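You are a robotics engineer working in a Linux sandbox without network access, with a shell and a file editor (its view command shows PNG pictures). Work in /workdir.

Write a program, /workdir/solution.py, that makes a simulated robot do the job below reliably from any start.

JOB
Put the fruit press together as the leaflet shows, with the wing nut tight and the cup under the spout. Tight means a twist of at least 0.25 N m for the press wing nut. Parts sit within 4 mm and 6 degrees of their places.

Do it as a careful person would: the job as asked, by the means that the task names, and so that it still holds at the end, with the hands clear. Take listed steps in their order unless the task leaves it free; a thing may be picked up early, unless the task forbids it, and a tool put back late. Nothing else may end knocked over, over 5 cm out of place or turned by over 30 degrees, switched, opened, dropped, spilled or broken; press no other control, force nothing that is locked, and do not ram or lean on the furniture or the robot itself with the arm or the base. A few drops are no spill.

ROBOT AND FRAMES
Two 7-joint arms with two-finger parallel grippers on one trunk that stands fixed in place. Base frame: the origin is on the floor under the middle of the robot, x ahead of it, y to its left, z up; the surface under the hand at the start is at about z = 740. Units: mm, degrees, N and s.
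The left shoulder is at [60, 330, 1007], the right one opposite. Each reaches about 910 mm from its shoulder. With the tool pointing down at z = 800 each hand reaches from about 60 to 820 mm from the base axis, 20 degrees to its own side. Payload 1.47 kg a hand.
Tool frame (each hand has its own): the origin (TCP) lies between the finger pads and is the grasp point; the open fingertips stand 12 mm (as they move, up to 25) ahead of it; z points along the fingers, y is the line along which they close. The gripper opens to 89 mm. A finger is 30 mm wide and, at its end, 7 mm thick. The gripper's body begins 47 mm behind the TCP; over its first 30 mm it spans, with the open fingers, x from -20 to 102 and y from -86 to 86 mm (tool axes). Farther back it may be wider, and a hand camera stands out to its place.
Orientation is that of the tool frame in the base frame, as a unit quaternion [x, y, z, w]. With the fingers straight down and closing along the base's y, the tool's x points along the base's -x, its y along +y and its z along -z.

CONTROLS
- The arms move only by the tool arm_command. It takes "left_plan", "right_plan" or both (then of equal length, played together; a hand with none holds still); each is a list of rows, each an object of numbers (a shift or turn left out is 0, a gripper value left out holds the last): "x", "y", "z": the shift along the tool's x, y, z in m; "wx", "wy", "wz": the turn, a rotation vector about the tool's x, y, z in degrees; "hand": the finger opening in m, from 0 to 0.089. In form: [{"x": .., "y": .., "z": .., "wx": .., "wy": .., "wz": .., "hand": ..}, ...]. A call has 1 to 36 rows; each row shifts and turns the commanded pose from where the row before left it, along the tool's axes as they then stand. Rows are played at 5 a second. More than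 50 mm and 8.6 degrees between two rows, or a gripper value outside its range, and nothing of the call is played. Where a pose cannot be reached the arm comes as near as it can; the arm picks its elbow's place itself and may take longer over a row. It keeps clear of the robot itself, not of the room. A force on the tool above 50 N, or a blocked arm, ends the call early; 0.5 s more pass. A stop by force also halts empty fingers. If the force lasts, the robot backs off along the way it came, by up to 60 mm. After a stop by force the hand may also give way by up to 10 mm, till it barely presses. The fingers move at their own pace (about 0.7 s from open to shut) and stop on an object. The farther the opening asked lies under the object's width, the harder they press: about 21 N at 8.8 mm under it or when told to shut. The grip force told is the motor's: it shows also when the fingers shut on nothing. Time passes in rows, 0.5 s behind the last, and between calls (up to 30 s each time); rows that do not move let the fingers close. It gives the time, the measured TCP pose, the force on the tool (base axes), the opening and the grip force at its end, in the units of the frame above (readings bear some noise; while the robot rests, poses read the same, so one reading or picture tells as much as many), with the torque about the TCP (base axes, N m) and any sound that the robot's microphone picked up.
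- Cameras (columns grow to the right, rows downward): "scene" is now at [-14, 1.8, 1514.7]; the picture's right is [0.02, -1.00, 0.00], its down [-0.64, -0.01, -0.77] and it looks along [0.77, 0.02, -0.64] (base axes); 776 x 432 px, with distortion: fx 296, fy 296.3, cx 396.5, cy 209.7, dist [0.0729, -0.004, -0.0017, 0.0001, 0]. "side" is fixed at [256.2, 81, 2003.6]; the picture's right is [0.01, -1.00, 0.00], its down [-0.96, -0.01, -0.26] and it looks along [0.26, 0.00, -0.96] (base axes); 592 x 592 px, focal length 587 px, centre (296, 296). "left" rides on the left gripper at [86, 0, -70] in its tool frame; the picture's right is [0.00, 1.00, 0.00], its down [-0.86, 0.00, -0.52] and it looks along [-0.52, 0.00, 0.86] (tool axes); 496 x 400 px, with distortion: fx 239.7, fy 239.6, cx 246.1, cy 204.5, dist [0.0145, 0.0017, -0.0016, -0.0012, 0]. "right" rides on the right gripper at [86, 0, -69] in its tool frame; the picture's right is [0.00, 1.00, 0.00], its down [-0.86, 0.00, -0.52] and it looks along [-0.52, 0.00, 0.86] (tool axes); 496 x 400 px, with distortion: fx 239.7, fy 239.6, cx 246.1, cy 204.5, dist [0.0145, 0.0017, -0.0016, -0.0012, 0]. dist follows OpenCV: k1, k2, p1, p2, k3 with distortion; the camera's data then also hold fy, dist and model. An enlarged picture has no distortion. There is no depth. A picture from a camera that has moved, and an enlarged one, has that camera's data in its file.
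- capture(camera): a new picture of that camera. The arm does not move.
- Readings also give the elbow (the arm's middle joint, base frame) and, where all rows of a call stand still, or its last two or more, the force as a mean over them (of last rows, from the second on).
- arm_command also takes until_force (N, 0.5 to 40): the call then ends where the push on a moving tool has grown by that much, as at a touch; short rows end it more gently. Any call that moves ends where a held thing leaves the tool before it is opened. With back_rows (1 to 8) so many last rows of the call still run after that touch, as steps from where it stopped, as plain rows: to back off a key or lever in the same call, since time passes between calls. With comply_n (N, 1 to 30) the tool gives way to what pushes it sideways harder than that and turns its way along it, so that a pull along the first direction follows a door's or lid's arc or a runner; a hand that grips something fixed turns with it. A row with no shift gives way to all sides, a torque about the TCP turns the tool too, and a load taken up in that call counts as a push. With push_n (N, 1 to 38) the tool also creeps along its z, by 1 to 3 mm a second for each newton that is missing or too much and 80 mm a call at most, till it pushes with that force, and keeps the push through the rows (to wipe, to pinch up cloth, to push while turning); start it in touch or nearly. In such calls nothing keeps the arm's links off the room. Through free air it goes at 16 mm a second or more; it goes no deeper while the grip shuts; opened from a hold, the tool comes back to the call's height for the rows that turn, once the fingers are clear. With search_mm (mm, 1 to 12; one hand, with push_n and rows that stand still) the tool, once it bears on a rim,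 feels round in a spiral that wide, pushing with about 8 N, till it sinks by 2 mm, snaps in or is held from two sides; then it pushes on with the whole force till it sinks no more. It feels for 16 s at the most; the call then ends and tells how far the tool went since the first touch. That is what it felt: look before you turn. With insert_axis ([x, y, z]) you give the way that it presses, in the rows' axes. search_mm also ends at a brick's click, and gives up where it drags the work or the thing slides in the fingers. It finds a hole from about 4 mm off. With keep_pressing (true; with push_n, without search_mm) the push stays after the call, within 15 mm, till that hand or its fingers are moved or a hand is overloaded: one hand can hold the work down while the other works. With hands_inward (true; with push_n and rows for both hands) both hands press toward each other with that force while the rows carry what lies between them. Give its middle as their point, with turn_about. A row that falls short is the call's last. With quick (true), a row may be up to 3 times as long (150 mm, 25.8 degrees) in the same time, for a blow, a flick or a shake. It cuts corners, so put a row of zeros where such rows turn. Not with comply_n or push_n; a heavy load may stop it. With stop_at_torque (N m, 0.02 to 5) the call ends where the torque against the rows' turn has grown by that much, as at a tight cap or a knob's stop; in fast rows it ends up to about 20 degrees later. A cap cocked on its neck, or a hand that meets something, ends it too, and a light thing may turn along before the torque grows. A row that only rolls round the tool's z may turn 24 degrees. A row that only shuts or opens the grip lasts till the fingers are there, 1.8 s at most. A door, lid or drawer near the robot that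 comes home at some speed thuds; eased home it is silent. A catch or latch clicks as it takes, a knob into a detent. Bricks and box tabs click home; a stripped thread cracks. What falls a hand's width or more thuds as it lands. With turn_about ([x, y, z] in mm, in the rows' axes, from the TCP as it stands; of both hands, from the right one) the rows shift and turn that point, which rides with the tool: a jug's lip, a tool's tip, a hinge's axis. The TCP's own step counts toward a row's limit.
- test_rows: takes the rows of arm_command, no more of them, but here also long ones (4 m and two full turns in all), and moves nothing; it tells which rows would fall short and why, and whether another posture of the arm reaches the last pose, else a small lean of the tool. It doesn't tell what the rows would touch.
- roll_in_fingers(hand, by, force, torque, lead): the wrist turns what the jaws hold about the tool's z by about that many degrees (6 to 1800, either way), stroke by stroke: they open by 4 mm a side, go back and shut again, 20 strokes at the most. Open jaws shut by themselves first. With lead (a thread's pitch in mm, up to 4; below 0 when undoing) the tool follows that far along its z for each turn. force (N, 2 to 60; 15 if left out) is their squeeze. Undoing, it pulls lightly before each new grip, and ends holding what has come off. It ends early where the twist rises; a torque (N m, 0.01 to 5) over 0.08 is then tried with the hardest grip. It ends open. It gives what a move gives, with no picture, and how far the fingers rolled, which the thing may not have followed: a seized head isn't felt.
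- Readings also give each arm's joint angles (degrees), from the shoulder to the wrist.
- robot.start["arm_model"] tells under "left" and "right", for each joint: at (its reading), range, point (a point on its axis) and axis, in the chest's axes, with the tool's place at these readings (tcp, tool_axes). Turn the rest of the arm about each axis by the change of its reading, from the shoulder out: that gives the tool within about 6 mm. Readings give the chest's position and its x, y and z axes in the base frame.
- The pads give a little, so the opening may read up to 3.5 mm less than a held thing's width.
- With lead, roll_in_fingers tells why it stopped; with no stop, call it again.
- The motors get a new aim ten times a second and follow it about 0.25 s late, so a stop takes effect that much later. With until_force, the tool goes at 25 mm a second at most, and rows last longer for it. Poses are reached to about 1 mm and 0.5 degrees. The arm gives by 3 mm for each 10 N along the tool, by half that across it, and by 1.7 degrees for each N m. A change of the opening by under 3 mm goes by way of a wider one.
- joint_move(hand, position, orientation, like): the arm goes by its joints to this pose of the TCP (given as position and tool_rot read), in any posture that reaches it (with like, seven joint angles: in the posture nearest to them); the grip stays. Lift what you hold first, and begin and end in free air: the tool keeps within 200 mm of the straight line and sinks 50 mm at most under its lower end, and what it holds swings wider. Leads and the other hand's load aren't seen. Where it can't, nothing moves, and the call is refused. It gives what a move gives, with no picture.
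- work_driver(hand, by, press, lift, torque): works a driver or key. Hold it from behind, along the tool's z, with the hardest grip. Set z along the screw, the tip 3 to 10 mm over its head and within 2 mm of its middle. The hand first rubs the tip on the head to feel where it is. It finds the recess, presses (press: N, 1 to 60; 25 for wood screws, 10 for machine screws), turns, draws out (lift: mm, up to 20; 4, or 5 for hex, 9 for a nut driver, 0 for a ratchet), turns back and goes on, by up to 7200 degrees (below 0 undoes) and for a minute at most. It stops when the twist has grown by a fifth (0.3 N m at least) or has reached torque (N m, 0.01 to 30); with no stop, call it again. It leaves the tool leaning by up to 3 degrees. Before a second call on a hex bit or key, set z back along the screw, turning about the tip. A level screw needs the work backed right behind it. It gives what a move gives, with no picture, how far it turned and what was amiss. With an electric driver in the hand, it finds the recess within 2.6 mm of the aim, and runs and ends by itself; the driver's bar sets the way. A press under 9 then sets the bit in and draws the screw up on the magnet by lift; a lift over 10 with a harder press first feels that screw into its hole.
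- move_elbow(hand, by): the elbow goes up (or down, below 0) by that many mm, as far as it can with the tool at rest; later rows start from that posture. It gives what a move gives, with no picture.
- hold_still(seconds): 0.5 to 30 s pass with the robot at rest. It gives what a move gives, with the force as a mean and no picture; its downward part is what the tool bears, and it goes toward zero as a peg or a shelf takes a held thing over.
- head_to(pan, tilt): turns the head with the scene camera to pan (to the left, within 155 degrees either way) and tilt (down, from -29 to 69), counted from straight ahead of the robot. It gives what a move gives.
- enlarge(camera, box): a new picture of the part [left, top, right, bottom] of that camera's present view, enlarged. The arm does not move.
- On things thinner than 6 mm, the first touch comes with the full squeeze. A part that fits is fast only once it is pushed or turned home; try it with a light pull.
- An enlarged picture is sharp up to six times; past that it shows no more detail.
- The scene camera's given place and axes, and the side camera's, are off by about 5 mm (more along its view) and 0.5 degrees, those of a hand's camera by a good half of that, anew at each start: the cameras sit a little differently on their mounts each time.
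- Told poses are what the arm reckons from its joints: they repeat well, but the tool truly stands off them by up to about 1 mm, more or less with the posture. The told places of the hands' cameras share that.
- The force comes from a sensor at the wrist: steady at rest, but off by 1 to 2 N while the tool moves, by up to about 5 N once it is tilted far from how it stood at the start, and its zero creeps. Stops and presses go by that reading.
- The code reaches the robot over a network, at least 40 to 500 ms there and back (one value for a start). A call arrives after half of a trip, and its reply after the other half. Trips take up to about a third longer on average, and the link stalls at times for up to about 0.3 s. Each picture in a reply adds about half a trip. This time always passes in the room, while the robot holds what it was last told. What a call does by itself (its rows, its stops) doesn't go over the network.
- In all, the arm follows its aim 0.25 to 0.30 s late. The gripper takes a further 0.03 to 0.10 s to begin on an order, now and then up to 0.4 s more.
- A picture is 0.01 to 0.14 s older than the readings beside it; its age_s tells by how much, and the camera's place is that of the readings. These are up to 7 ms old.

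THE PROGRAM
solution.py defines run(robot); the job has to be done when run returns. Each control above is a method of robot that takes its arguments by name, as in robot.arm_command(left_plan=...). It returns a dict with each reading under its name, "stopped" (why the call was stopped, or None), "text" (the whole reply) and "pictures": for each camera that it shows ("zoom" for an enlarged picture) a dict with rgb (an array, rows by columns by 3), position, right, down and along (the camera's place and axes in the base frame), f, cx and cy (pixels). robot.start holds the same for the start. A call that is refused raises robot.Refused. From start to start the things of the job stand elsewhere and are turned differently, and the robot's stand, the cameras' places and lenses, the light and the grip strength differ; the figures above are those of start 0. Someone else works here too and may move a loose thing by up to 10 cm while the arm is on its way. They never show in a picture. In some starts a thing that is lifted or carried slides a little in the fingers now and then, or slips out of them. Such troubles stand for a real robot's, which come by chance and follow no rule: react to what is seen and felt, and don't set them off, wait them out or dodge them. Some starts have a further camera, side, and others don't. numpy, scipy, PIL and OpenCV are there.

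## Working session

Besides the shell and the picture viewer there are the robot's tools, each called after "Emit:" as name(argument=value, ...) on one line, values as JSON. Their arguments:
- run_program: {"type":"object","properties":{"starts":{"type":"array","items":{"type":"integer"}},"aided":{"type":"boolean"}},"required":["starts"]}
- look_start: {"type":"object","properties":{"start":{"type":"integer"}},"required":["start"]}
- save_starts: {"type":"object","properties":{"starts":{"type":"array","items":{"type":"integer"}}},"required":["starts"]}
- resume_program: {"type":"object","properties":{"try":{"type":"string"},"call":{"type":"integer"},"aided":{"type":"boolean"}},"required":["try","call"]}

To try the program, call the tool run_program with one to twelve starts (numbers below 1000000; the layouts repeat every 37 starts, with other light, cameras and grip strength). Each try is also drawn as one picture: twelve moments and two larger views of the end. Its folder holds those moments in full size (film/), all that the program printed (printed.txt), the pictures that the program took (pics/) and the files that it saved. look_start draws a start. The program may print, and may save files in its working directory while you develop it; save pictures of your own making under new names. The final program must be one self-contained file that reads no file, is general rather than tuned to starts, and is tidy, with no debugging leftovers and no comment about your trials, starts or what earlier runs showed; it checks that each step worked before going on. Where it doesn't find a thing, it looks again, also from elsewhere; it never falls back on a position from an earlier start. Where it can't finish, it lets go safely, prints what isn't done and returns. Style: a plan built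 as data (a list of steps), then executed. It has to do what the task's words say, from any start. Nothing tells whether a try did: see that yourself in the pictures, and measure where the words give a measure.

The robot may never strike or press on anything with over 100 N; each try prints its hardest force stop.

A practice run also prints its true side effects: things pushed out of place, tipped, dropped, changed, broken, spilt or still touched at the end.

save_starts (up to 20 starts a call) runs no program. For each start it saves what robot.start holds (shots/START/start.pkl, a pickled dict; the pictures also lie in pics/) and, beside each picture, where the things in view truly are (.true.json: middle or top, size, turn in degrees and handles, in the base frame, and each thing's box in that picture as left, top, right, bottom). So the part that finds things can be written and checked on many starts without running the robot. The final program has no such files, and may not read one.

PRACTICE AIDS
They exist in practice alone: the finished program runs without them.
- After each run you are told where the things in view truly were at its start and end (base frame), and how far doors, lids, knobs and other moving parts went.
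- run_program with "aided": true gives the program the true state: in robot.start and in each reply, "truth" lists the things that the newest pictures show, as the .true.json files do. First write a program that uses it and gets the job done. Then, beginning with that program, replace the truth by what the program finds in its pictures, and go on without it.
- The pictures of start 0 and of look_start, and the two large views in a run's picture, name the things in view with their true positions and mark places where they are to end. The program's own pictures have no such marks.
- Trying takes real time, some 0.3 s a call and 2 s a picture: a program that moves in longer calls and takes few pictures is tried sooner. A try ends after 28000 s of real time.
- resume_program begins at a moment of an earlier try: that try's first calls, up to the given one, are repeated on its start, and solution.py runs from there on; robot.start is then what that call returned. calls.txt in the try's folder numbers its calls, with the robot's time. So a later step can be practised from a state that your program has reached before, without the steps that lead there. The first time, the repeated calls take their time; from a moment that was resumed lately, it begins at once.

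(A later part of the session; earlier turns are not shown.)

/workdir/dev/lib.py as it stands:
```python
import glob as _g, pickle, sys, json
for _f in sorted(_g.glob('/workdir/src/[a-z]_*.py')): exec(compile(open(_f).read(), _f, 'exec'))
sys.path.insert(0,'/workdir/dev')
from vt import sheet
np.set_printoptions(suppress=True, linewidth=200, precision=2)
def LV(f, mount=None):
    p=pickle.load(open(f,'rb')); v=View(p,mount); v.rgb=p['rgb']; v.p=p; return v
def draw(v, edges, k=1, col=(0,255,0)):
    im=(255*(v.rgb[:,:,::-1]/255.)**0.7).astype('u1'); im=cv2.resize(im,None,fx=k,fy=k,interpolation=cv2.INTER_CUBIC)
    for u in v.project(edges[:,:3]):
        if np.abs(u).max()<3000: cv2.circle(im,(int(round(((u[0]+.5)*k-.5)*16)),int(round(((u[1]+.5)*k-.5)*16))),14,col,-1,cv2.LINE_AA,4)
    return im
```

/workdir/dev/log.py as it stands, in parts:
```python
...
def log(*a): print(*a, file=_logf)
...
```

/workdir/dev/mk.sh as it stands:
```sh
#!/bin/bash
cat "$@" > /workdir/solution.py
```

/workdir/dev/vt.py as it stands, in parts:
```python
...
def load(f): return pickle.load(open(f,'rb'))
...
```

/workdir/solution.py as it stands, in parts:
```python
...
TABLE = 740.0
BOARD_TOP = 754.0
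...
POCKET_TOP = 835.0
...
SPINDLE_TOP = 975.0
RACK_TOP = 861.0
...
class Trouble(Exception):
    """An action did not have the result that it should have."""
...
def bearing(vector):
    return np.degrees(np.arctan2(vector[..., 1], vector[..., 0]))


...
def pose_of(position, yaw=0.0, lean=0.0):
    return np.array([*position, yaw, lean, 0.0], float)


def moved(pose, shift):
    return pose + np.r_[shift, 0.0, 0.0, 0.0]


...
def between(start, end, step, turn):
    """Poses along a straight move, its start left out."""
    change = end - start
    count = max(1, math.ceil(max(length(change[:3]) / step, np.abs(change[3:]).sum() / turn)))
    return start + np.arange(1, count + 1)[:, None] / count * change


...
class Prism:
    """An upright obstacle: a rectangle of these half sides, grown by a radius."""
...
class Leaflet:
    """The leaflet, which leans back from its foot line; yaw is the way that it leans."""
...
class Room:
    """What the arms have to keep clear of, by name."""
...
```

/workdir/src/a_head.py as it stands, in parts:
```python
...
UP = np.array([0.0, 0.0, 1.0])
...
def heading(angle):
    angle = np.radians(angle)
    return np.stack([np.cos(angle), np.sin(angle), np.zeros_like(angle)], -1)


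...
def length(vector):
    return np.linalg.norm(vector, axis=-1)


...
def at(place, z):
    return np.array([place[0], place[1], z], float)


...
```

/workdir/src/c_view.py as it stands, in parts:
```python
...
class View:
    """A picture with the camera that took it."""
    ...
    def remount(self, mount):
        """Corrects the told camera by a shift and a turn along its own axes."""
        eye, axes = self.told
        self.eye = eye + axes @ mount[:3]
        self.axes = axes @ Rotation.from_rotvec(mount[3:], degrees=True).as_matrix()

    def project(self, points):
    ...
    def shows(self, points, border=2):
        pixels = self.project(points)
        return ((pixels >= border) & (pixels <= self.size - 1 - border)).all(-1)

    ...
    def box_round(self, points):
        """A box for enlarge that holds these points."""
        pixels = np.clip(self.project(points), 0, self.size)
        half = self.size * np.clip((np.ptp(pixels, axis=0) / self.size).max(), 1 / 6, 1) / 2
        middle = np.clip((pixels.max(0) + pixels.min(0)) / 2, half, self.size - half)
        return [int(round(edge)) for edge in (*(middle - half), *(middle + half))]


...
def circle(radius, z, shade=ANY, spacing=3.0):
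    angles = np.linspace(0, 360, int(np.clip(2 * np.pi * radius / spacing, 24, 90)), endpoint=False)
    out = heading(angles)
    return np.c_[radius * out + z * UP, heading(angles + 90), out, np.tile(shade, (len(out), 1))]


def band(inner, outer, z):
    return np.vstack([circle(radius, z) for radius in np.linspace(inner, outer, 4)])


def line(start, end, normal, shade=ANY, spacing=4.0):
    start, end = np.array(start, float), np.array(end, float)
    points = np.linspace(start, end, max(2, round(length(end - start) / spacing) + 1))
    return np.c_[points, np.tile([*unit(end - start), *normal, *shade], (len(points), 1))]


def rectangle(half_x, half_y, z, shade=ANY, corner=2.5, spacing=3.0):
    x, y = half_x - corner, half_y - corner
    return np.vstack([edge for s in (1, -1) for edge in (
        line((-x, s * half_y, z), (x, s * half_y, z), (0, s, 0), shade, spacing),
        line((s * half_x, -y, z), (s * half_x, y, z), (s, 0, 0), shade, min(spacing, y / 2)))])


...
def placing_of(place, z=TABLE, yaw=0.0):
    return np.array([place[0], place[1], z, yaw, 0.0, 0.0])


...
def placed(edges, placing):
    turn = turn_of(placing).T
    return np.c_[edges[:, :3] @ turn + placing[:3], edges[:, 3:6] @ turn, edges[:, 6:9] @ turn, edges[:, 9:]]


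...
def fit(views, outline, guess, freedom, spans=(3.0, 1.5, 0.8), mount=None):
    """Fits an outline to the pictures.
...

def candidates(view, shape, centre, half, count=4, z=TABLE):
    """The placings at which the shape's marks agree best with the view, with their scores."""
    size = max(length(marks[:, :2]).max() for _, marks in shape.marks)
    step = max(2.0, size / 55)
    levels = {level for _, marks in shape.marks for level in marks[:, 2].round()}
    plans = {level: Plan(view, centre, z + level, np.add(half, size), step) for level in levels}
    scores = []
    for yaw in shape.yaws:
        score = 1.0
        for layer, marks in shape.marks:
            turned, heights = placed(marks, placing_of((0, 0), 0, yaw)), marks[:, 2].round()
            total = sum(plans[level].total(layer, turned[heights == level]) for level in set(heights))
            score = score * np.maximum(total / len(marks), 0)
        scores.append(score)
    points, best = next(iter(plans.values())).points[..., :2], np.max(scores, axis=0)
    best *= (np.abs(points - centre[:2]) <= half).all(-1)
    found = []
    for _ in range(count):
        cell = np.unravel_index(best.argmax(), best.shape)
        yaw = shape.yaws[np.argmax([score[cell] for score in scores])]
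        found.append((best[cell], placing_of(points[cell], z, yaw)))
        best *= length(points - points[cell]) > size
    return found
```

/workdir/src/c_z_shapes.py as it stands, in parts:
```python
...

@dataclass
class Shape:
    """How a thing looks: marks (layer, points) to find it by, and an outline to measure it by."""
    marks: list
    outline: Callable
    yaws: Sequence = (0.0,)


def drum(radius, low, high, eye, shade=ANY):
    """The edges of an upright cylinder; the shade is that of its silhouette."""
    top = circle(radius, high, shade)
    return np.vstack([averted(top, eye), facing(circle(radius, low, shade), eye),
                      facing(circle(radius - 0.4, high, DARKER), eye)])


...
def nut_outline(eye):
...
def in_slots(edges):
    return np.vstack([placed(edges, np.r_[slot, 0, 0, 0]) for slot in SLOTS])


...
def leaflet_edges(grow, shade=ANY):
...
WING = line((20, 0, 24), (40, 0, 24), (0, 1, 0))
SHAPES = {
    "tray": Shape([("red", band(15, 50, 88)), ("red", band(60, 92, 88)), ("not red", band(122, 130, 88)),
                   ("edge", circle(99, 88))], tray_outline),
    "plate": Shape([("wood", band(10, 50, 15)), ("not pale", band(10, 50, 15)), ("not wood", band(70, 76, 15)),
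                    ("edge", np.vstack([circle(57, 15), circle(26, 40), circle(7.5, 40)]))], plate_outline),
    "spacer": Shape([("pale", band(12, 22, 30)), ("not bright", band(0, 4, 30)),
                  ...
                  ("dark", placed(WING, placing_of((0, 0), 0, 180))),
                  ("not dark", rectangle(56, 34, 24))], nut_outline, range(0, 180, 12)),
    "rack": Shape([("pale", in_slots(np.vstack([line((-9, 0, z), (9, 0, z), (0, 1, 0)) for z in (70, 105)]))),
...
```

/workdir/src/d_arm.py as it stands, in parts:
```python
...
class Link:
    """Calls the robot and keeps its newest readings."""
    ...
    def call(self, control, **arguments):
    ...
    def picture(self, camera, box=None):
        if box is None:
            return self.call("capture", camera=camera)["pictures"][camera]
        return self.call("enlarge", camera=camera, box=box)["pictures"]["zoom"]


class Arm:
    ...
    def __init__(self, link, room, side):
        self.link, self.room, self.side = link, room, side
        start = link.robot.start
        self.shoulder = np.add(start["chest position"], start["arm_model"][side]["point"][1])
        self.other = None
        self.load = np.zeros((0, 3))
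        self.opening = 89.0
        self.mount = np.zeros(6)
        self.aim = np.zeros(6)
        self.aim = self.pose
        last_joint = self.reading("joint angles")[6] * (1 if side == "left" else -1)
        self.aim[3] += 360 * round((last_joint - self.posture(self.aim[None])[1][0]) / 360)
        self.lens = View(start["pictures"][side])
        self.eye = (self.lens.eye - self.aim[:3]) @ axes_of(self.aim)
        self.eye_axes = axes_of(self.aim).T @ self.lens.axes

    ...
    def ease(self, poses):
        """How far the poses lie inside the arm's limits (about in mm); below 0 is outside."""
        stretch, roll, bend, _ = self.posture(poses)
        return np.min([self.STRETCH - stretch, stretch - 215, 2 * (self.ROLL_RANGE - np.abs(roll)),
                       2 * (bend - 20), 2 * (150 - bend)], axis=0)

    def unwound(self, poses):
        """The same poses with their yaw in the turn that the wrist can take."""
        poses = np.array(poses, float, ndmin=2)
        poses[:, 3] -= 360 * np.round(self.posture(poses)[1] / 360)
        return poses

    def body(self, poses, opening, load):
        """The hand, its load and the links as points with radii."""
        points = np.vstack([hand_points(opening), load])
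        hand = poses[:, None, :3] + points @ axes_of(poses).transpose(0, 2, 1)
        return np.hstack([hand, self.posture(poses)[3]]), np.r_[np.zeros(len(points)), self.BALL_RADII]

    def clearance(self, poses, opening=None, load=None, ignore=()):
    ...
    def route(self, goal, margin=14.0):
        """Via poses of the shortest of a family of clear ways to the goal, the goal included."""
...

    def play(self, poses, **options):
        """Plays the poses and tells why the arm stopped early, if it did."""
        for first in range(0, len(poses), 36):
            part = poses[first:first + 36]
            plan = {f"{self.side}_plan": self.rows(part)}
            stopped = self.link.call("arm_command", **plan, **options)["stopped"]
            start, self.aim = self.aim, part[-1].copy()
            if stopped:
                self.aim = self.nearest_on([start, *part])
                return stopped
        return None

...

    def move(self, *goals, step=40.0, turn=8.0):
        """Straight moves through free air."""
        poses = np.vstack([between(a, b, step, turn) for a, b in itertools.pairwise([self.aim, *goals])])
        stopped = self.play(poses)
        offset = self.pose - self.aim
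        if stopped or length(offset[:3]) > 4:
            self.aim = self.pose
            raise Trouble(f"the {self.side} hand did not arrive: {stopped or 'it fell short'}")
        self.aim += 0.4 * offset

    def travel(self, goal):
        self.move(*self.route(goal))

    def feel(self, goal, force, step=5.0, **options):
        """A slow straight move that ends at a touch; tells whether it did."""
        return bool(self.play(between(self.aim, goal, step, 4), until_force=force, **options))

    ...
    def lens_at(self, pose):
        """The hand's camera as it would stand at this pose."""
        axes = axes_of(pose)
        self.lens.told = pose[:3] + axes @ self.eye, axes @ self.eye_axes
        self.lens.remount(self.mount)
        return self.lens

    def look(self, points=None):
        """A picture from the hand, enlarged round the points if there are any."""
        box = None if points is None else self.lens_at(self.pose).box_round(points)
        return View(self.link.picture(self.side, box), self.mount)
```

```bash
cd /workdir && python3 - <<'E'
s=open('src/c_z_shapes.py').read()
s=s.replace("""                  ("not dark", rectangle(56, 34, 24))], nut""","""                  ("not dark", rectangle(58, 36, 24)), ("edge", rectangle(46, 6, 24, corner=0)[::2])], nut""")
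s=s.replace("""("edge", rectangle(46, 6, 24, corner=0)[::2])]""","""("edge", NUT_PLAN)]""")
s=s.replace("SHAPES = {","NUT_PLAN = nut_outline(1000 * UP) * [1, 1, 0, *[1] * 9] + [0, 0, 24, *[0] * 9]\nSHAPES = {")
open('src/c_z_shapes.py','w').write(s)
E
cat > tmp/t.py <<'E'
exec(open('/workdir/dev/lib.py').read())
import time
for n in range(20):
    tr=json.load(open(_g.glob(f'shots/{n}/pics/*side*.true.json')[0]))['things']
    b=[t for t in tr if 'base' in t['name']][0]; S=at(b['centre'],0)-37.5*heading(b['yaw'])
    st=pickle.load(open(f'shots/{n}/start.pkl','rb'))
    vs=[View(st['pictures'][k]) for k in ('side','left','right')]
    out=[]
    for name,sh in SHAPES.items():
        if name in('rack','tray'): continue
        c=[x for v in vs for x in candidates(v,sh,S+([200,0,0] if name=='leaflet' else 0),np.array([200,350] if name=='leaflet' else [320,620]))]
        c.sort(key=lambda x:-x[0]); k=[]
        for s,p in c:
            if all(length(p[:2]-q[:2])>35 for _,q in k): k.append((s,p))
        m=3 if name=='spacer' else 1
        out.append(name[:2]+' '+' '.join('%.2f(%d,%d)'%(s,p[0]-S[0],p[1]-S[1]) for s,p in k[:m])+'/%.2f'%k[m][0])
    print(n,' '.join(out))
E
python3 tmp/t.py
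```

```text
0 pl 0.70(-138,-400)/0.14 sp 0.85(-136,-266) 0.84(62,-310) 0.76(-168,-22)/0.14 ho 0.89(91,-479)/0.14 wa 0.49(116,422)/0.17 cu 0.83(-166,-164)/0.39 nu 0.61(-176,227)/0.22 le 0.90(186,-125)/0.36
1 pl 0.71(-190,-466)/0.17 sp 0.87(154,-210) 0.77(4,-252) 0.41(-152,-34)/0.16 ho 0.92(35,-433)/0.20 wa 0.74(164,76)/0.19 cu 0.91(-162,-232)/0.37 nu 0.32(-162,169)/0.31 le 0.78(215,-15)/0.31
2 pl 0.54(-54,-426)/0.15 sp 0.93(-92,-260) 0.84(182,-296) 0.84(180,-118)/0.21 ho 0.93(173,-481)/0.12 wa 0.82(-177,4)/0.18 cu 0.91(50,-300)/0.33 nu 0.72(-136,299)/0.34 le 0.84(248,-34)/0.36
3 pl 0.70(-98,-474)/0.17 sp 0.87(32,-256) 0.81(-76,-248) 0.75(154,20)/0.09 ho 0.90(143,-467)/0.13 wa 0.65(-15,500)/0.24 cu 0.87(-172,-10)/0.43 nu 0.54(-150,209)/0.28 le 0.86(219,-39)/0.31
4 pl 0.74(-118,-362)/0.16 sp 0.93(-116,-200) 0.92(8,-180) 0.90(32,-278)/0.07 ho 0.87(223,-235)/0.15 wa 0.20(-155,60)/0.11 cu 0.55(-168,56)/0.37 nu 0.82(-60,435)/0.32 le 0.78(248,161)/0.39
5 pl 0.19(-16,-142)/0.16 sp 0.91(-12,-268) 0.91(170,-224) 0.74(-162,-132)/0.09 ho 0.88(163,-427)/0.14 wa 0.74(-169,150)/0.28 cu 0.80(-162,-344)/0.41 nu 0.63(-94,425)/0.24 le 0.85(262,-24)/0.29
6 pl 0.67(-118,-452)/0.15 sp 0.91(156,-80) 0.89(-40,-300) 0.89(110,-274)/0.15 ho 0.93(61,-481)/0.13 wa 0.83(-163,-129)/0.15 cu 0.86(-146,-234)/0.41 nu 0.71(179,327)/0.30 le 0.68(234,-87)/0.43
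7 pl 0.79(-126,-446)/0.15 sp 0.87(78,-224) 0.73(-144,-324) 0.58(-120,-168)/0.18 ho 0.89(75,-507)/0.12 wa 0.89(-191,350)/0.14 cu 0.91(-212,-220)/0.40 nu 0.74(3,439)/0.31 le 0.90(143,8)/0.39
8 pl 0.15(66,-134)/0.13 sp 0.90(154,-220) 0.81(178,-90) 0.68(-14,-272)/0.08 ho 0.69(225,-399)/0.13 wa 0.71(-129,374)/0.15 cu 0.85(-106,-266)/0.37 nu 0.66(-100,193)/0.30 le 0.67(296,42)/0.45
9 pl 0.69(-112,-378)/0.13 sp 0.92(100,-222) 0.91(-90,-218) 0.62(-258,-20)/0.25 ho 0.93(71,-401)/0.14 wa 0.61(-147,246)/0.12 cu 0.89(-228,-210)/0.44 nu 0.59(-252,135)/0.20 le 0.92(172,-58)/0.37
10 pl 0.71(26,-460)/0.17 sp 0.88(190,-62) 0.87(28,-270) 0.85(224,-150)/0.24 ho 0.89(283,-303)/0.12 wa 0.90(-33,188)/0.14 cu 0.87(-90,-310)/0.36 nu 0.69(-98,277)/0.36 le 0.86(277,89)/0.37
11 pl 0.62(-38,-492)/0.19 sp 0.88(166,-24) 0.88(54,-256) 0.69(-174,-126)/0.20 ho 0.95(183,-437)/0.11 wa 0.89(-175,50)/0.08 cu 0.34(174,-398)/0.30 nu 0.85(-102,453)/0.28 le 0.78(243,-29)/0.34
12 pl 0.75(-48,-322)/0.16 sp 0.90(154,-180) 0.88(-172,-222) 0.87(-60,-498)/0.13 ho 0.80(161,-409)/0.11 wa 0.54(-141,194)/0.17 cu 0.87(-202,-316)/0.38 nu 0.79(-152,323)/0.31 le 0.84(210,-34)/0.36
13 pl 0.69(-104,-388)/0.14 sp 0.84(184,-132) 0.82(284,-238) 0.82(-8,-232)/0.15 ho 0.85(175,-471)/0.12 wa 0.68(-137,334)/0.07 cu 0.77(-154,-154)/0.39 nu 0.77(-122,229)/0.33 le 0.83(262,37)/0.41
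14 pl 0.76(-8,-280)/0.17 sp 0.91(150,-276) 0.86(-190,74) 0.85(-184,-150)/0.11 ho 0.91(67,-477)/0.13 wa 0.85(-133,478)/0.14 cu 0.76(-126,-478)/0.41 nu 0.27(245,45)/0.23 le 0.79(219,-144)/0.39
15 pl 0.66(-174,-476)/0.16 sp 0.92(-112,-324) 0.87(-44,-270) 0.85(85,-272)/0.19 ho 0.92(54,-471)/0.11 wa 0.87(-199,-93)/0.18 cu 0.88(-198,-260)/0.39 nu 0.72(-224,23)/0.39 le 0.85(219,-96)/0.34
16 pl 0.55(-184,-356)/0.22 sp 0.92(-184,2) 0.88(80,-248) 0.67(-212,-180)/0.10 ho 0.94(19,-465)/0.12 wa 0.77(102,244)/0.17 cu 0.88(-50,-276)/0.34 nu 0.66(-220,359)/0.26 le 0.85(200,-39)/0.35
17 pl 0.64(-188,-364)/0.12 sp 0.91(68,-246) 0.90(-188,24) 0.87(-50,-240)/0.25 ho 0.94(29,-471)/0.13 wa 0.83(-153,418)/0.13 cu 0.78(-192,-246)/0.33 nu 0.76(-210,245)/0.24 le 0.82(181,3)/0.41
18 pl 0.71(-166,-394)/0.13 sp 0.85(-4,-200) 0.83(102,-286) 0.74(-130,-224)/0.20 ho 0.89(71,-463)/0.14 wa 0.62(-257,-73)/0.16 cu 0.86(-230,-228)/0.46 nu 0.67(-240,77)/0.23 le 0.86(191,-53)/0.38
19 pl 0.80(-128,-396)/0.18 sp 0.92(168,-84) 0.91(-166,-22) 0.89(-120,-256)/0.11 ho 0.91(55,-381)/0.15 wa 0.77(-175,100)/0.15 cu 0.89(-190,-174)/0.38 nu 0.82(-138,201)/0.25 le 0.79(239,-91)/0.39
```

```bash
cd /workdir && python3 - <<'E'
s=open('src/c_view.py').read()
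s=s.replace('''def candidates(view, shape, centre, half, count=4, z=TABLE):
    """The placings at which the shape's marks agree best with the view, with their scores."""''','''def sightings(view, shape, centre, half, z=TABLE):
    """The placings near the centre at which the view shows the shape's marks, with their scores."""''')
s=s.replace('''    for _ in range(count):
        cell''','''    while best.max() > shape.least_score:
        cell''')
s=s.replace("        best *= length(points - points[cell]) > size\n","        best *= length(points - points[cell]) > 1.5 * shape.radius\n")
open('src/c_view.py','w').write(s)
s=open('src/c_z_shapes.py').read()
a=s.index('@dataclass'); b=s.index('def drum')
s=s[:a]+'''@dataclass
class Shape:
    """A thing's size and looks: an outline to measure it by, marks (layer, points) to find it by."""
    radius: float
    height: float
    outline: Callable
    marks: list
    least_score: float
    yaws: Sequence = (0.0,)


'''+s[b:]
a=s.index('SHAPES = {')
s=s[:a]+'''BOARD_CENTRE = placing_of((37.5, 0), 0)
SHAPES = {
    "tray": Shape(100, 235, tray_outline, [
        ("red", band(15, 50, 88)), ("red", band(60, 92, 88)), ("not red", band(122, 130, 88)),
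        ("edge", circle(99, 88))], 0.3),
    "board": Shape(200, 18, None, [
        ("wood", line((168, -90, 18), (168, 90, 18), (1, 0, 0))),
        ("not wood", placed(rectangle(152, 115, 18), BOARD_CENTRE)),
        ("edge", placed(rectangle(142.5, 105, 18), BOARD_CENTRE))], 0.05, range(0, 360, 2)),
    "plate": Shape(57, 40, plate_outline, [
        ("wood", band(10, 50, 15)), ("not pale", band(10, 50, 15)), ("not wood", band(70, 76, 15)),
        ("edge", np.vstack([circle(57, 15), circle(26, 40), circle(7.5, 40)]))], 0.35),
    "spacer": Shape(26, 30, spacer_outline, [
        ("pale", band(12, 22, 30)), ("not bright", band(0, 4, 30)),
        ("edge", circle(26, 30)), ("edge", circle(8, 30))], 0.42),
    "hoop": Shape(83, 17, hoop_outline, [
        ("red", band(60, 79, 17)), ("not red", band(5, 36, 17)),
        ("edge", np.vstack([circle(83, 17), circle(56, 17)]))], 0.4),
    "washer": Shape(24, 9, washer_outline, [
        ("grey", band(10, 22, 9)), ("not dark", band(12, 20, 9)),
        ("edge", circle(23.5, 9)), ("edge", circle(8, 9))], 0.36),
    "cup": Shape(27, 50, cup_outline, [
        ("grey", band(5, 25, 50)), ("bright", circle(25.5, 50)),
        ("edge", np.vstack([circle(28, 50), circle(23, 50)]))], 0.55),
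    "nut": Shape(46, 32, nut_outline, [
        ("dark", band(4, 13, 24)), ("grey", band(4, 13, 24)),
        ("dark", WING), ("dark", placed(WING, placing_of((0, 0), 0, 180))),
        ("not dark", rectangle(58, 36, 24)), ("edge", NUT_PLAN)], 0.45, range(0, 180, 10)),
    "rack": Shape(150, 121, rack_outline, [
        ("pale", in_slots(np.vstack([line((-9, 0, z), (9, 0, z), (0, 1, 0)) for z in (70, 105)]))),
        ("not pale", in_slots(np.vstack([line((x, -4, 105), (x, 4, 105), (1, 0, 0)) for x in (-25, 25)]))),
        ("wood", rectangle(110, 80, 22)), ("not wood", rectangle(135, 105, 22))], 0.22, range(0, 180, 3)),
    "leaflet": Shape(230, 260, None, [
        ("bright", leaflet_edges(-8)), ("grey", leaflet_edges(-8)), ("not bright", leaflet_edges(10))],
        0.5, range(-21, 22, 3)),
}


def spot(views, shape, centre, half, z=TABLE):
    """The different placings at which the views show the shape, the clearest first."""
    found = []
    seen = [sighting for view in views for sighting in sightings(view, shape, centre, half, z)]
    for _, placing in sorted(seen, key=lambda sighting: -sighting[0]):
        if all(length(placing[:2] - other[:2]) > 1.5 * shape.radius for other in found):
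            found.append(placing)
    return found
'''
open('src/c_z_shapes.py','w').write(s)

s=open('src/d_arm.py').read()
s=s.replace('''        self.mount = np.zeros(6)
        self.aim = np.zeros(6)''','''        self.mount = np.zeros(6)
        self.press = None
        self.aim = np.zeros(6)''')
s=s.replace('''    def play(self, poses, **options):
        """Plays the poses and tells why the arm stopped early, if it did."""
        for first in range(0, len(poses), 36):
            part = poses[first:first + 36]
            plan = {f"{self.side}_plan": self.rows(part)}
            stopped = self.link.call("arm_command", **plan, **options)["stopped"]
''','''    def play(self, poses, opening=None, **options):
        """Plays the poses and tells why the arm stopped early, if it did."""
        for first in range(0, len(poses), 36):
            part = poses[first:first + 36]
            rows = self.rows(part)
            if opening is not None:
                rows[0]["hand"], self.opening = opening / 1000, opening
            stopped = self.link.call("arm_command", **{f"{self.side}_plan": rows}, **options)["stopped"]
''')
s=s.replace('''    def move(self, *goals, step=40.0, turn=8.0):
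        """Straight moves through free air."""
        poses = np.vstack([between(a, b, step, turn) for a, b in itertools.pairwise([self.aim, *goals])])
        stopped = self.play(poses)
''','''    def move(self, *goals, step=40.0, opening=None):
        """Straight moves through free air, with a short rest at each corner."""
        legs = [[*between(a, b, step, 8.0), b] for a, b in itertools.pairwise([self.aim, *goals])]
        stopped = self.play(np.vstack(legs), opening)
''')
s=s.replace('''    def travel(self, goal):
        self.move(*self.route(goal))
''','''    def travel(self, goal, opening=None):
        self.move(*self.route(goal), opening=opening)

    def park(self):
        """Takes the hand up and as far to its own side as the room lets it."""
        angles = np.sign(self.shoulder[1]) * np.array([65.0, 45.0, 25.0, 10.0, 0.0])
        poses = np.array([pose_of(at(self.shoulder + 300 * heading(a), 1200), a, -15) for a in angles])
        pose = poses[np.argmax(self.room.clearance(*self.body(poses, 89.0, self.load)))]
        if length(pose - self.aim) > 10:
            self.travel(pose)
''')
s=s.replace('''    def look(self, points=None):''','''    def vantage(self, points, z, yaw):
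        """A pose at this height, with about this yaw, from which the camera sees all the points."""
        middle = at(points.mean(0), z)
        back = heading(bearing(self.shoulder - middle))
        options = itertools.product((0, 30, 60, 100, 150, 210), range(-180, 180, 20), (0, -25), (0, 40, 90))
        options = sorted(options, key=lambda o: o[0] + 0.8 * abs(o[1]) - 2 * o[2] + 1.5 * o[3])
        poses = self.unwound([pose_of(middle + pull * back + rise * UP, yaw + turn, lean)
                              for pull, turn, lean, rise in options])
        for pose in poses[self.ease(poses) > 4]:
            lens = self.lens_at(pose)
            above_fingers = lens.project(points)[:, 1].max() < lens.centre[1] + 0.18 * lens.focal[1]
            if above_fingers and lens.shows(points).all() and self.clearance(pose[None])[0] > 14:
                return pose
        raise Trouble(f"the {self.side} hand cannot look at {middle.round()}")

    def look(self, points=None):''')
open('src/d_arm.py','w').write(s)
E
cat > src/e_bench.py <<'E'


# ---------------------------------------------------------------------------- finding things

@dataclass(eq=False)
class Part:
    kind: str
    placing: np.ndarray


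def around(place, radius, z):
    return circle(radius, z)[::3, :3] + at(place, 0)


class Bench:
    """Knows where the press and the loose parts are, and looks for them."""
    TABLE_HALF = np.array([330.0, 590.0])

    def __init__(self, robot):
        self.link, self.room = Link(robot), Room(wall=-520.0)
        self.arms = left, right = [Arm(self.link, self.room, side) for side in ("left", "right")]
        left.other, right.other = right, left
        self.room.things["robot"] = [Prism(arm.shoulder, 1000, 85) for arm in self.arms]
        self.room.things["unseen"] = [Prism((700, 0), SPINDLE_TOP, half=(450, 1200))]
        self.press = self.head_mount = self.rack = None
        self.wanted = {"plate": 1, "spacer": 3, "hoop": 1, "washer": 1, "nut": 1, "cup": 1}
        self.parts = []

    def loose(self, kind):
        return [part for part in self.parts if part.kind == kind]

    def put(self, part, placing):
        """Notes where a loose part stands."""
        shape = SHAPES[part.kind]
        part.placing = placing
        if part not in self.parts:
            self.parts.append(part)
        self.room.things[part] = [Prism(placing, placing[2] + shape.height, shape.radius)]

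    def forget(self, part):
        self.parts.remove(part)
        del self.room.things[part]

    def use(self, arm):
        arm.other.park()
        return arm

    def by_distance(self, place):
        return sorted(self.arms, key=lambda arm: length(arm.shoulder[:2] - place[:2]))

    def overview(self, pan):
        for arm in self.arms:
            arm.park()
        self.link.call("head_to", pan=float(pan), tilt=55.0)
        return View(self.link.picture("scene"), self.head_mount)

    def set_press(self, placing):
        self.press = placing
        self.room.wall = min(placing[1] - 780, -520.0)
        self.room.things["press"] = [
            Prism(placing, SPINDLE_TOP, 8), Prism(placing, POCKET_TOP, 100),
            Prism(placing[:3] + 115 * heading(placing[3]), POCKET_TOP - 8, half=(16, 13), yaw=placing[3])]
        self.room.things["board"] = [
            Prism(placing[:3] + 37.5 * heading(placing[3]), BOARD_TOP, half=(143, 105), yaw=placing[3])]

    def find_press(self):
        for pan in (0, 40, -40):
            view = self.overview(pan)
            for tray in spot([view], SHAPES["tray"], (600, 0), (400, 700)):
                close = View(self.link.picture("scene", view.box_round(around(tray, 220, BOARD_TOP))))
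                for board in spot([close], SHAPES["board"], tray, 12):
                    return self.set_press(placing_of(tray, yaw=board[3]))
        raise Trouble("the press is not in sight")

    def calibrate(self, arm):
        """Measures the press, and how the hand's camera is mounted, from three sides."""
        points = np.vstack([around(self.press, 100, POCKET_TOP), at(self.press, SPINDLE_TOP)])
        outward = bearing(self.press[:3] - arm.shoulder)
        views = []
        for turn in (-115, 0, 115):
            self.use(arm).travel(arm.vantage(points, SPINDLE_TOP + 55, outward + turn))
            views.append(arm.look(around(self.press, 115, POCKET_TOP)))
            if len(views) == 1:
                trays = spot(views, SHAPES["tray"], self.press, 40)
                guess = np.r_[trays[0][:3], self.press[3:]] if trays else self.press
        guess = fit(views, tray_outline, guess, (6, 6, 0, 4, 0, 0), (6, 4, 2.5), arm.mount)[0]
        placing, share, mount = fit(views, ring_outline, guess, (4, 4, 0, 2, 0, 0), (4, 2, 1, 0.7), arm.mount)
        if share < 0.5:
            raise Trouble(f"the {arm.side} camera cannot make out the press")
        arm.press, arm.mount = placing, mount

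    def measure_press(self):
        near, far = self.by_distance(self.press)
        self.calibrate(near)
        self.set_press(near.press)
        if length(far.shoulder[:2] - self.press[:2]) < 830:
            self.calibrate(far)

    def survey(self):
        """Finds the leaflet, the rack and all loose parts anew."""
        whole = self.overview(bearing(self.press[:3]))
        if self.head_mount is None:
            for tray in spot([whole], SHAPES["tray"], self.press, 40)[:1]:
                self.head_mount = np.r_[(self.press - tray)[:3] @ whole.axes, 0, 0, 0]
                whole.remount(self.head_mount)
        for placing in spot([whole], SHAPES["leaflet"], self.press[:2] + (220, 0), (180, 350))[:1]:
            self.room.things["leaflet"] = [Leaflet(placing, placing[3])]
        views = []
        for side in (1, -1):
            corners = [(x, side * y, 0) for x in (-270, 300) for y in (0, self.TABLE_HALF[1])]
            box = whole.box_round(self.press[:3] + corners)
            views.append(View(self.link.picture("scene", box), self.head_mount))
        for part in list(self.parts):
            self.forget(part)
        for placing in spot(views, SHAPES["rack"], self.press, self.TABLE_HALF)[:1]:
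            self.rack = placing
            self.room.things["rack"] = [Prism(placing, RACK_TOP, half=(120, 90), yaw=placing[3])]
        self.gather(views)
        self.room.things.pop("unseen", None)

    def missing(self):
        return [kind for kind, count in self.wanted.items() if len(self.loose(kind)) < count]

    def gather(self, views):
        for kind in self.missing():
            for placing in spot(views, SHAPES[kind], self.press, self.TABLE_HALF):
                free = all(length(placing[:2] - part.placing[:2]) > 35 for part in self.parts)
                if free and kind in self.missing():
                    self.put(Part(kind, placing), placing)
E
cat > dev/e.py <<'E'
def run(robot):
    t0=_tm.time()
    b = Bench(robot); L, R = b.arms
    b.find_press(); log("press", b.press)
    b.measure_press()
    for a in b.arms: log(a.side, a.press, a.mount)
    b.survey(); log("head", b.head_mount, "rack", b.rack, b.room.things.get("leaflet"))
    for p in b.parts: log(p.kind, p.placing)
    def three(a, name, c, r, z, h):
        pts = around(c, r, z)
        for turn in (-110, 0, 110):
            b.use(a).travel(a.vantage(pts, h, bearing(c[:3] - a.shoulder) + turn)); a.look(pts); log("PIC", name, Link.n)
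    three(L, "washer", b.loose("washer")[0].placing, 45, 750, 850)
    three(L, "rack", b.rack, 150, 770, 1030)
    # is the rack fixed?
    r = b.rack; d = heading(r[3]); d = d if d[1] > 0 else -d
    g = L.unwound(pose_of(at(r[:3] + 175 * d, 880), bearing(d), 0))[0]
    L.travel(g, opening=0); L.move(moved(g, [0, 0, -106]))
    log("push rack", L.feel(moved(L.aim, -48 * d), 12, step=3))
    L.move(moved(g, [0, 0, -106]), g, opening=89)
    for k, r_, z, h in (("cup", 48, 775, 890), ("plate", 75, 760, 900), ("hoop", 100, 750, 930)):
        three(R, k, b.loose(k)[0].placing, r_, z, h)
    three(R, "ring", b.press[:3] + 145 * heading(b.press[3]), 55, 770, 900)
    log("real", _tm.time() - t0)
E
dev/mk.sh src/[a-z]_*.py dev/log.py dev/e.py && python3 -c "exec(open('solution.py').read().split('# ======== dev')[0])"
```

```text
(no output)
```

Emit:
run_program(starts=[3], aided=true)

```text
start 3: the program ran to its end; ended at 200 s after 66 calls; force stops 0; side effects: none; picture: runs/008_start3/film.png
truly, at the start (base frame, mm): fruit press base middle [449.0, 78.0, 857.0], turned -91.0 degrees; press slat middle [466.0, 453.0, 803.0], turned -89.0 degrees; press slat middle [467.0, 393.0, 803.0], turned -89.0 degrees; press slat middle [468.0, 333.0, 803.0], turned -89.0 degrees; press slat middle [470.0, 273.0, 803.0], turned -89.0 degrees; press slat middle [532.0, 455.0, 803.0], turned -89.0 degrees; press slat middle [533.0, 395.0, 803.0], turned -89.0 degrees; press slat middle [534.0, 335.0, 803.0], turned -89.0 degrees; press slat middle [536.0, 275.0, 803.0], turned -89.0 degrees; press slat middle [598.0, 456.0, 803.0], turned -89.0 degrees; press slat middle [599.0, 396.0, 803.0], turned -89.0 degrees; press slat middle [600.0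, 336.0, 803.0], turned -89.0 degrees; press slat middle [602.0, 276.0, 803.0], turned -89.0 degrees; pressing plate middle [348.0, -361.0, 760.0], turned -86.0 degrees; spacer block middle [479.0, -144.0, 755.0], turned 70.0 degrees; spacer block middle [379.0, -131.0, 755.0], turned -54.0 degrees
truly, at the end (base frame, mm): fruit press base middle [449.0, 78.0, 857.0], turned -91.0 degrees; press slat middle [466.0, 441.0, 803.0], turned -88.0 degrees; press slat middle [467.0, 381.0, 803.0], turned -88.0 degrees; press slat middle [469.0, 321.0, 803.0], turned -88.0 degrees; press slat middle [471.0, 261.0, 803.0], turned -88.0 degrees; press slat middle [532.0, 431.0, 806.0], turned -88.0 degrees; press slat middle [533.0, 382.0, 803.0], turned -88.0 degrees; press slat middle [535.0, 322.0, 803.0], turned -88.0 degrees; press slat middle [537.0, 262.0, 803.0], turned -88.0 degrees; press slat middle [598.0, 444.0, 803.0], turned -88.0 degrees; press slat middle [599.0, 384.0, 803.0], turned -88.0 degrees; press slat middle [601.0, 324.0, 803.0], turned -88.0 degrees; press slat middle [603.0, 264.0, 803.0], turned -88.0 degrees; pressing plate middle [348.0, -361.0, 760.0], turned -86.0 degrees; spacer block middle [479.0, -144.0, 755.0], turned 70.0 degrees; spacer block middle [379.0, -131.0, 755.0], turned -54.0 degrees
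```

```bash
cd /workdir && cut -c1-230 runs/008_start3/log.txt | grep -v "enlarge\|PIC" | head -44; grep "PIC\|real" runs/008_start3/log.txt | tr '\n' ' '
```

```text
  #1 t8 l n34  p[186.7, 602.0, 1199.7] e[ 65.2 -15.    0.1] F[-0.2, -0.3, -0.3] M[0.05, -0.04, -0.01] w88.8 q[-36, -43, -14, 117, -14, 91, 15]  
  #2 t14 r n27  p[355.9, -382.1, 1200.2] e[-10.  -15.1   0. ] F[0.0, -0.1, -0.3] M[0.01, 0.01, 0.01] w88.8 q[-17, -41, 4, 117, 3, 89, -4]  
  #3 head_to {'pan': 0.0, 'tilt': 55.0}
  #4 capture {'camera': 'scene'}
press [462.36363636 122.54545455 740.         268.           0.           0.        ]
  #6 t21 r n6  p[272.2, -542.6, 1200.5] e[-45.1 -14.8  -0.1] F[0.3, 0.4, 0.1] M[-0.06, 0.07, -0.02] w88.8 q[-33, -41, -6, 117, -6, 89, 6]  
  #7 t28 l n29  p[461.8, 121.8, 1030.5] e[-142.4   -0.1    0.2] F[0.0, 0.0, -0.2] M[0.0, 0.0, 0.0] w88.8 q[35, -5, -8, 112, 0, 73, -114]  
  #9 t33 l n16  p[461.9, 122.1, 1030.7] e[-27.1   0.    0.1] F[0.2, -0.2, -0.1] M[0.02, 0.02, 0.0] w88.8 q[29, -5, -2, 112, 0, 73, 0]  
  #11 t38 l n16  p[461.5, 122.5, 1030.8] e[87.7 -0.1  0.1] F[-0.1, 0.0, -0.2] M[0.0, -0.02, -0.01] w88.8 q[24, -5, 4, 112, 0, 73, 115]  
  #13 t43 l n16  p[186.9, 602.4, 1199.4] e[ 64.9 -14.9  -0.1] F[-0.2, -0.1, -0.6] M[0.04, -0.05, -0.01] w88.8 q[18, -61, -29, 113, -42, 111, 46]  
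  #14 t48 r n19  p[448.7, 115.3, 1029.0] e[-66.1  -0.2  -0.3] F[-0.1, -0.1, -0.1] M[0.0, -0.01, 0.0] w88.8 q[-88, -41, 110, 73, 38, 90, 94]  
  #16 t53 r n16  p[449.8, 115.6, 1029.4] e[48.8  0.  -0.1] F[-0.1, 0.0, 0.0] M[-0.02, 0.0, 0.0] w88.8 q[-96, -32, 129, 75, 24, 85, -14]  
  #18 t58 r n16  p[449.4, 115.7, 1029.0] e[163.8   0.1  -0.1] F[-0.1, 0.0, -0.1] M[-0.02, 0.0, 0.0] w88.8 q[-108, -26, 148, 76, 14, 82, -123]  
left [449.69890704 115.24607862 740.         269.29705398   0.           0.        ] [-1.8077788  -0.00649521  3.08832553 -0.00974764  0.05862958  0.09878468]
right [448.89810733 116.20849466 740.         269.22754545   0.           0.        ] [ 2.08938817  1.5504296   5.72036577 -0.00121466  0.02213626 -0.048213  ]
  #20 t66 r n29  p[272.2, -542.5, 1199.4] e[-45.  -14.9   0.1] F[0.0, 0.2, -0.2] M[-0.04, 0.02, 0.01] w88.8 q[-152, 56, 152, 114, -37, 105, 40]  
  #21 head_to {'pan': 14.374061981832869, 'tilt': 55.0}
  #22 capture {'camera': 'scene'}
head [ 6.35048511 11.49039359 -8.03129493  0.          0.          0.        ] rack [514.17849936 357.35146868 740.          90.           0.           0.        ] [Leaflet(place=array([671.3719389 ,  76.00258049, 740.        ,  -
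plate [ 345.69890704 -360.75392138  740.            0.            0.            0.        ]
spacer [ 375.69890704 -130.75392138  740.            0.            0.            0.        ]
spacer [ 477.69890704 -144.75392138  740.            0.            0.            0.        ]
hoop [ 596.69890704 -347.75392138  740.            0.            0.            0.        ]
washer [434.19890704 617.74607862 740.           0.           0.           0.        ]
nut [296.71943257 324.26660416 740.         120.           0.           0.        ]
cup [277.69890704 105.24607862 740.           0.           0.           0.        ]
  #25 t86 l n21  p[434.7, 618.0, 850.2] e[-72.4  -0.1  -0.1] F[-0.2, 0.2, 0.1] M[-0.04, -0.03, -0.01] w88.8 q[70, -83, -80, 119, -79, 95, -62]  
  #27 t91 l n15  p[435.4, 617.8, 850.3] e[37.6  0.   0.3] F[0.1, 0.5, 0.4] M[-0.07, 0.0, -0.01] w88.8 q[70, -75, -84, 119, -74, 88, 47]  
  #29 t96 l n15  p[435.4, 618.1, 850.4] e[147.4  -0.1  -0.2] F[0.0, 0.2, 0.3] M[-0.03, 0.0, 0.0] w88.8 q[68, -63, -89, 120, -66, 78, 154]  
  #31 t104 l n36  p[484.8, 355.6, 1029.5] e[-126.6   -0.     0.3] F[-0.1, 0.2, 0.1] M[-0.03, -0.02, 0.0] w88.8 q[108, -79, -56, 111, -65, 116, -78]  
  #33 t107 l n3  p[484.7, 355.5, 1029.3] e[-136.4   -0.1    0.2] F[0.1, 0.1, 0.3] M[-0.02, 0.01, 0.0] w88.8 q[108, -80, -55, 111, -65, 117, -88]  
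  #35 t116 l n35  p[484.8, 356.0, 1029.7] e[133.3  -0.1   0. ] F[-0.2, 0.2, 0.2] M[-0.03, -0.03, 0.0] w88.8 q[76, -31, -65, 116, -28, 80, 154]  
  #37 t119 l n7  p[513.4, 532.7, 879.1] e[90.2 -0.1  0.2] F[0.0, 0.4, 0.3] M[-0.07, -0.01, -0.01] w0.0 q[86, -49, -95, 115, -53, 71, 102]  
  #38 t121 l n4  p[514.4, 532.0, 773.9] e[90.1 -0.2 -0. ] F[-0.3, 0.1, 0.3] M[-0.01, -0.05, -0.01] w0.0 q[92, -56, -108, 117, -64, 61, 107]  
  #39 t125 l n16 {'until_force': 12} p[513.9, 486.7, 774.7] e[90.3 -0.1 -0.1] F[-0.5, 4.4, 1.6] M[-0.15, -0.08, 0.02] w0.0 q[94, -54, -107, 121, -64, 59, 113]  
push rack False
  #40 t128 l n7  p[513.8, 532.6, 880.5] e[90.1 -0.1 -0.2] F[-0.1, 0.3, 0.1] M[-0.05, -0.02, 0.0] w88.8 q[86, -49, -95, 115, -53, 70, 102]  
  #41 t131 l n13  p[186.7, 602.6, 1199.9] e[ 65.1 -14.8  -0.1] F[0.1, 0.1, 0.0] M[-0.01, 0.0, -0.01] w88.8 q[31, -67, -28, 111, -48, 120, 54]  
  #42 t136 r n19  p[277.7, 105.0, 889.0] e[-46.5  -0.3   0.1] F[-0.2, 0.4, 0.1] M[-0.07, -0.01, 0.01] w88.8 q[-87, -10, 150, 120, 6, 52, 106]  
  #44 t141 r n15  p[277.8, 105.0, 889.4] e[63.5 -0.2  0.1] F[-0.3, -0.3, -0.2] M[0.04, -0.05, 0.01] w88.8 q[-87, -10, 149, 120, 6, 51, -5]  
  #46 t146 r n15  p[277.8, 104.8, 889.3] e[173.3  -0.3   0. ] F[-0.2, 0.1, -0.4] M[-0.01, -0.03, 0.0] w88.8 q[-88, -10, 150, 120, 6, 52, -115]  
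  #48 t155 r n36  p[345.5, -348.6, 900.9] e[-108.4    0.2    0.1] F[-0.3, 0.4, -0.1] M[-0.06, -0.02, 0.02] w88.8 q[-147, 40, 144, 157, -26, 60, 126]  
  #49 t156 r n2  p[347.4, -360.8, 901.1] e[-115.7    0.1    0.1] F[-0.4, 0.3, -0.2] M[-0.06, -0.04, 0.01] w88.8 q[-149, 39, 144, 156, -26, 59, 131]  
  #51 t161 r n15  p[347.3, -360.8, 901.1] e[-6.  -0.2  0.1] F[0.0, 0.4, 0.0] M[-0.07, 0.01, 0.02] w88.8 q[-128, 54, 126, 154, -43, 71, 36]  
PIC washer 26 PIC washer 28 PIC washer 30 PIC rack 32 PIC rack 34 PIC rack 36 PIC cup 43 PIC cup 45 PIC cup 47 PIC plate 50 PIC plate 52 PIC plate 54 PIC hoop 56 PIC hoop 58 PIC hoop 60 PIC ring 62 PIC ring 64 PIC ring 66 real 168.14743208885193 
```

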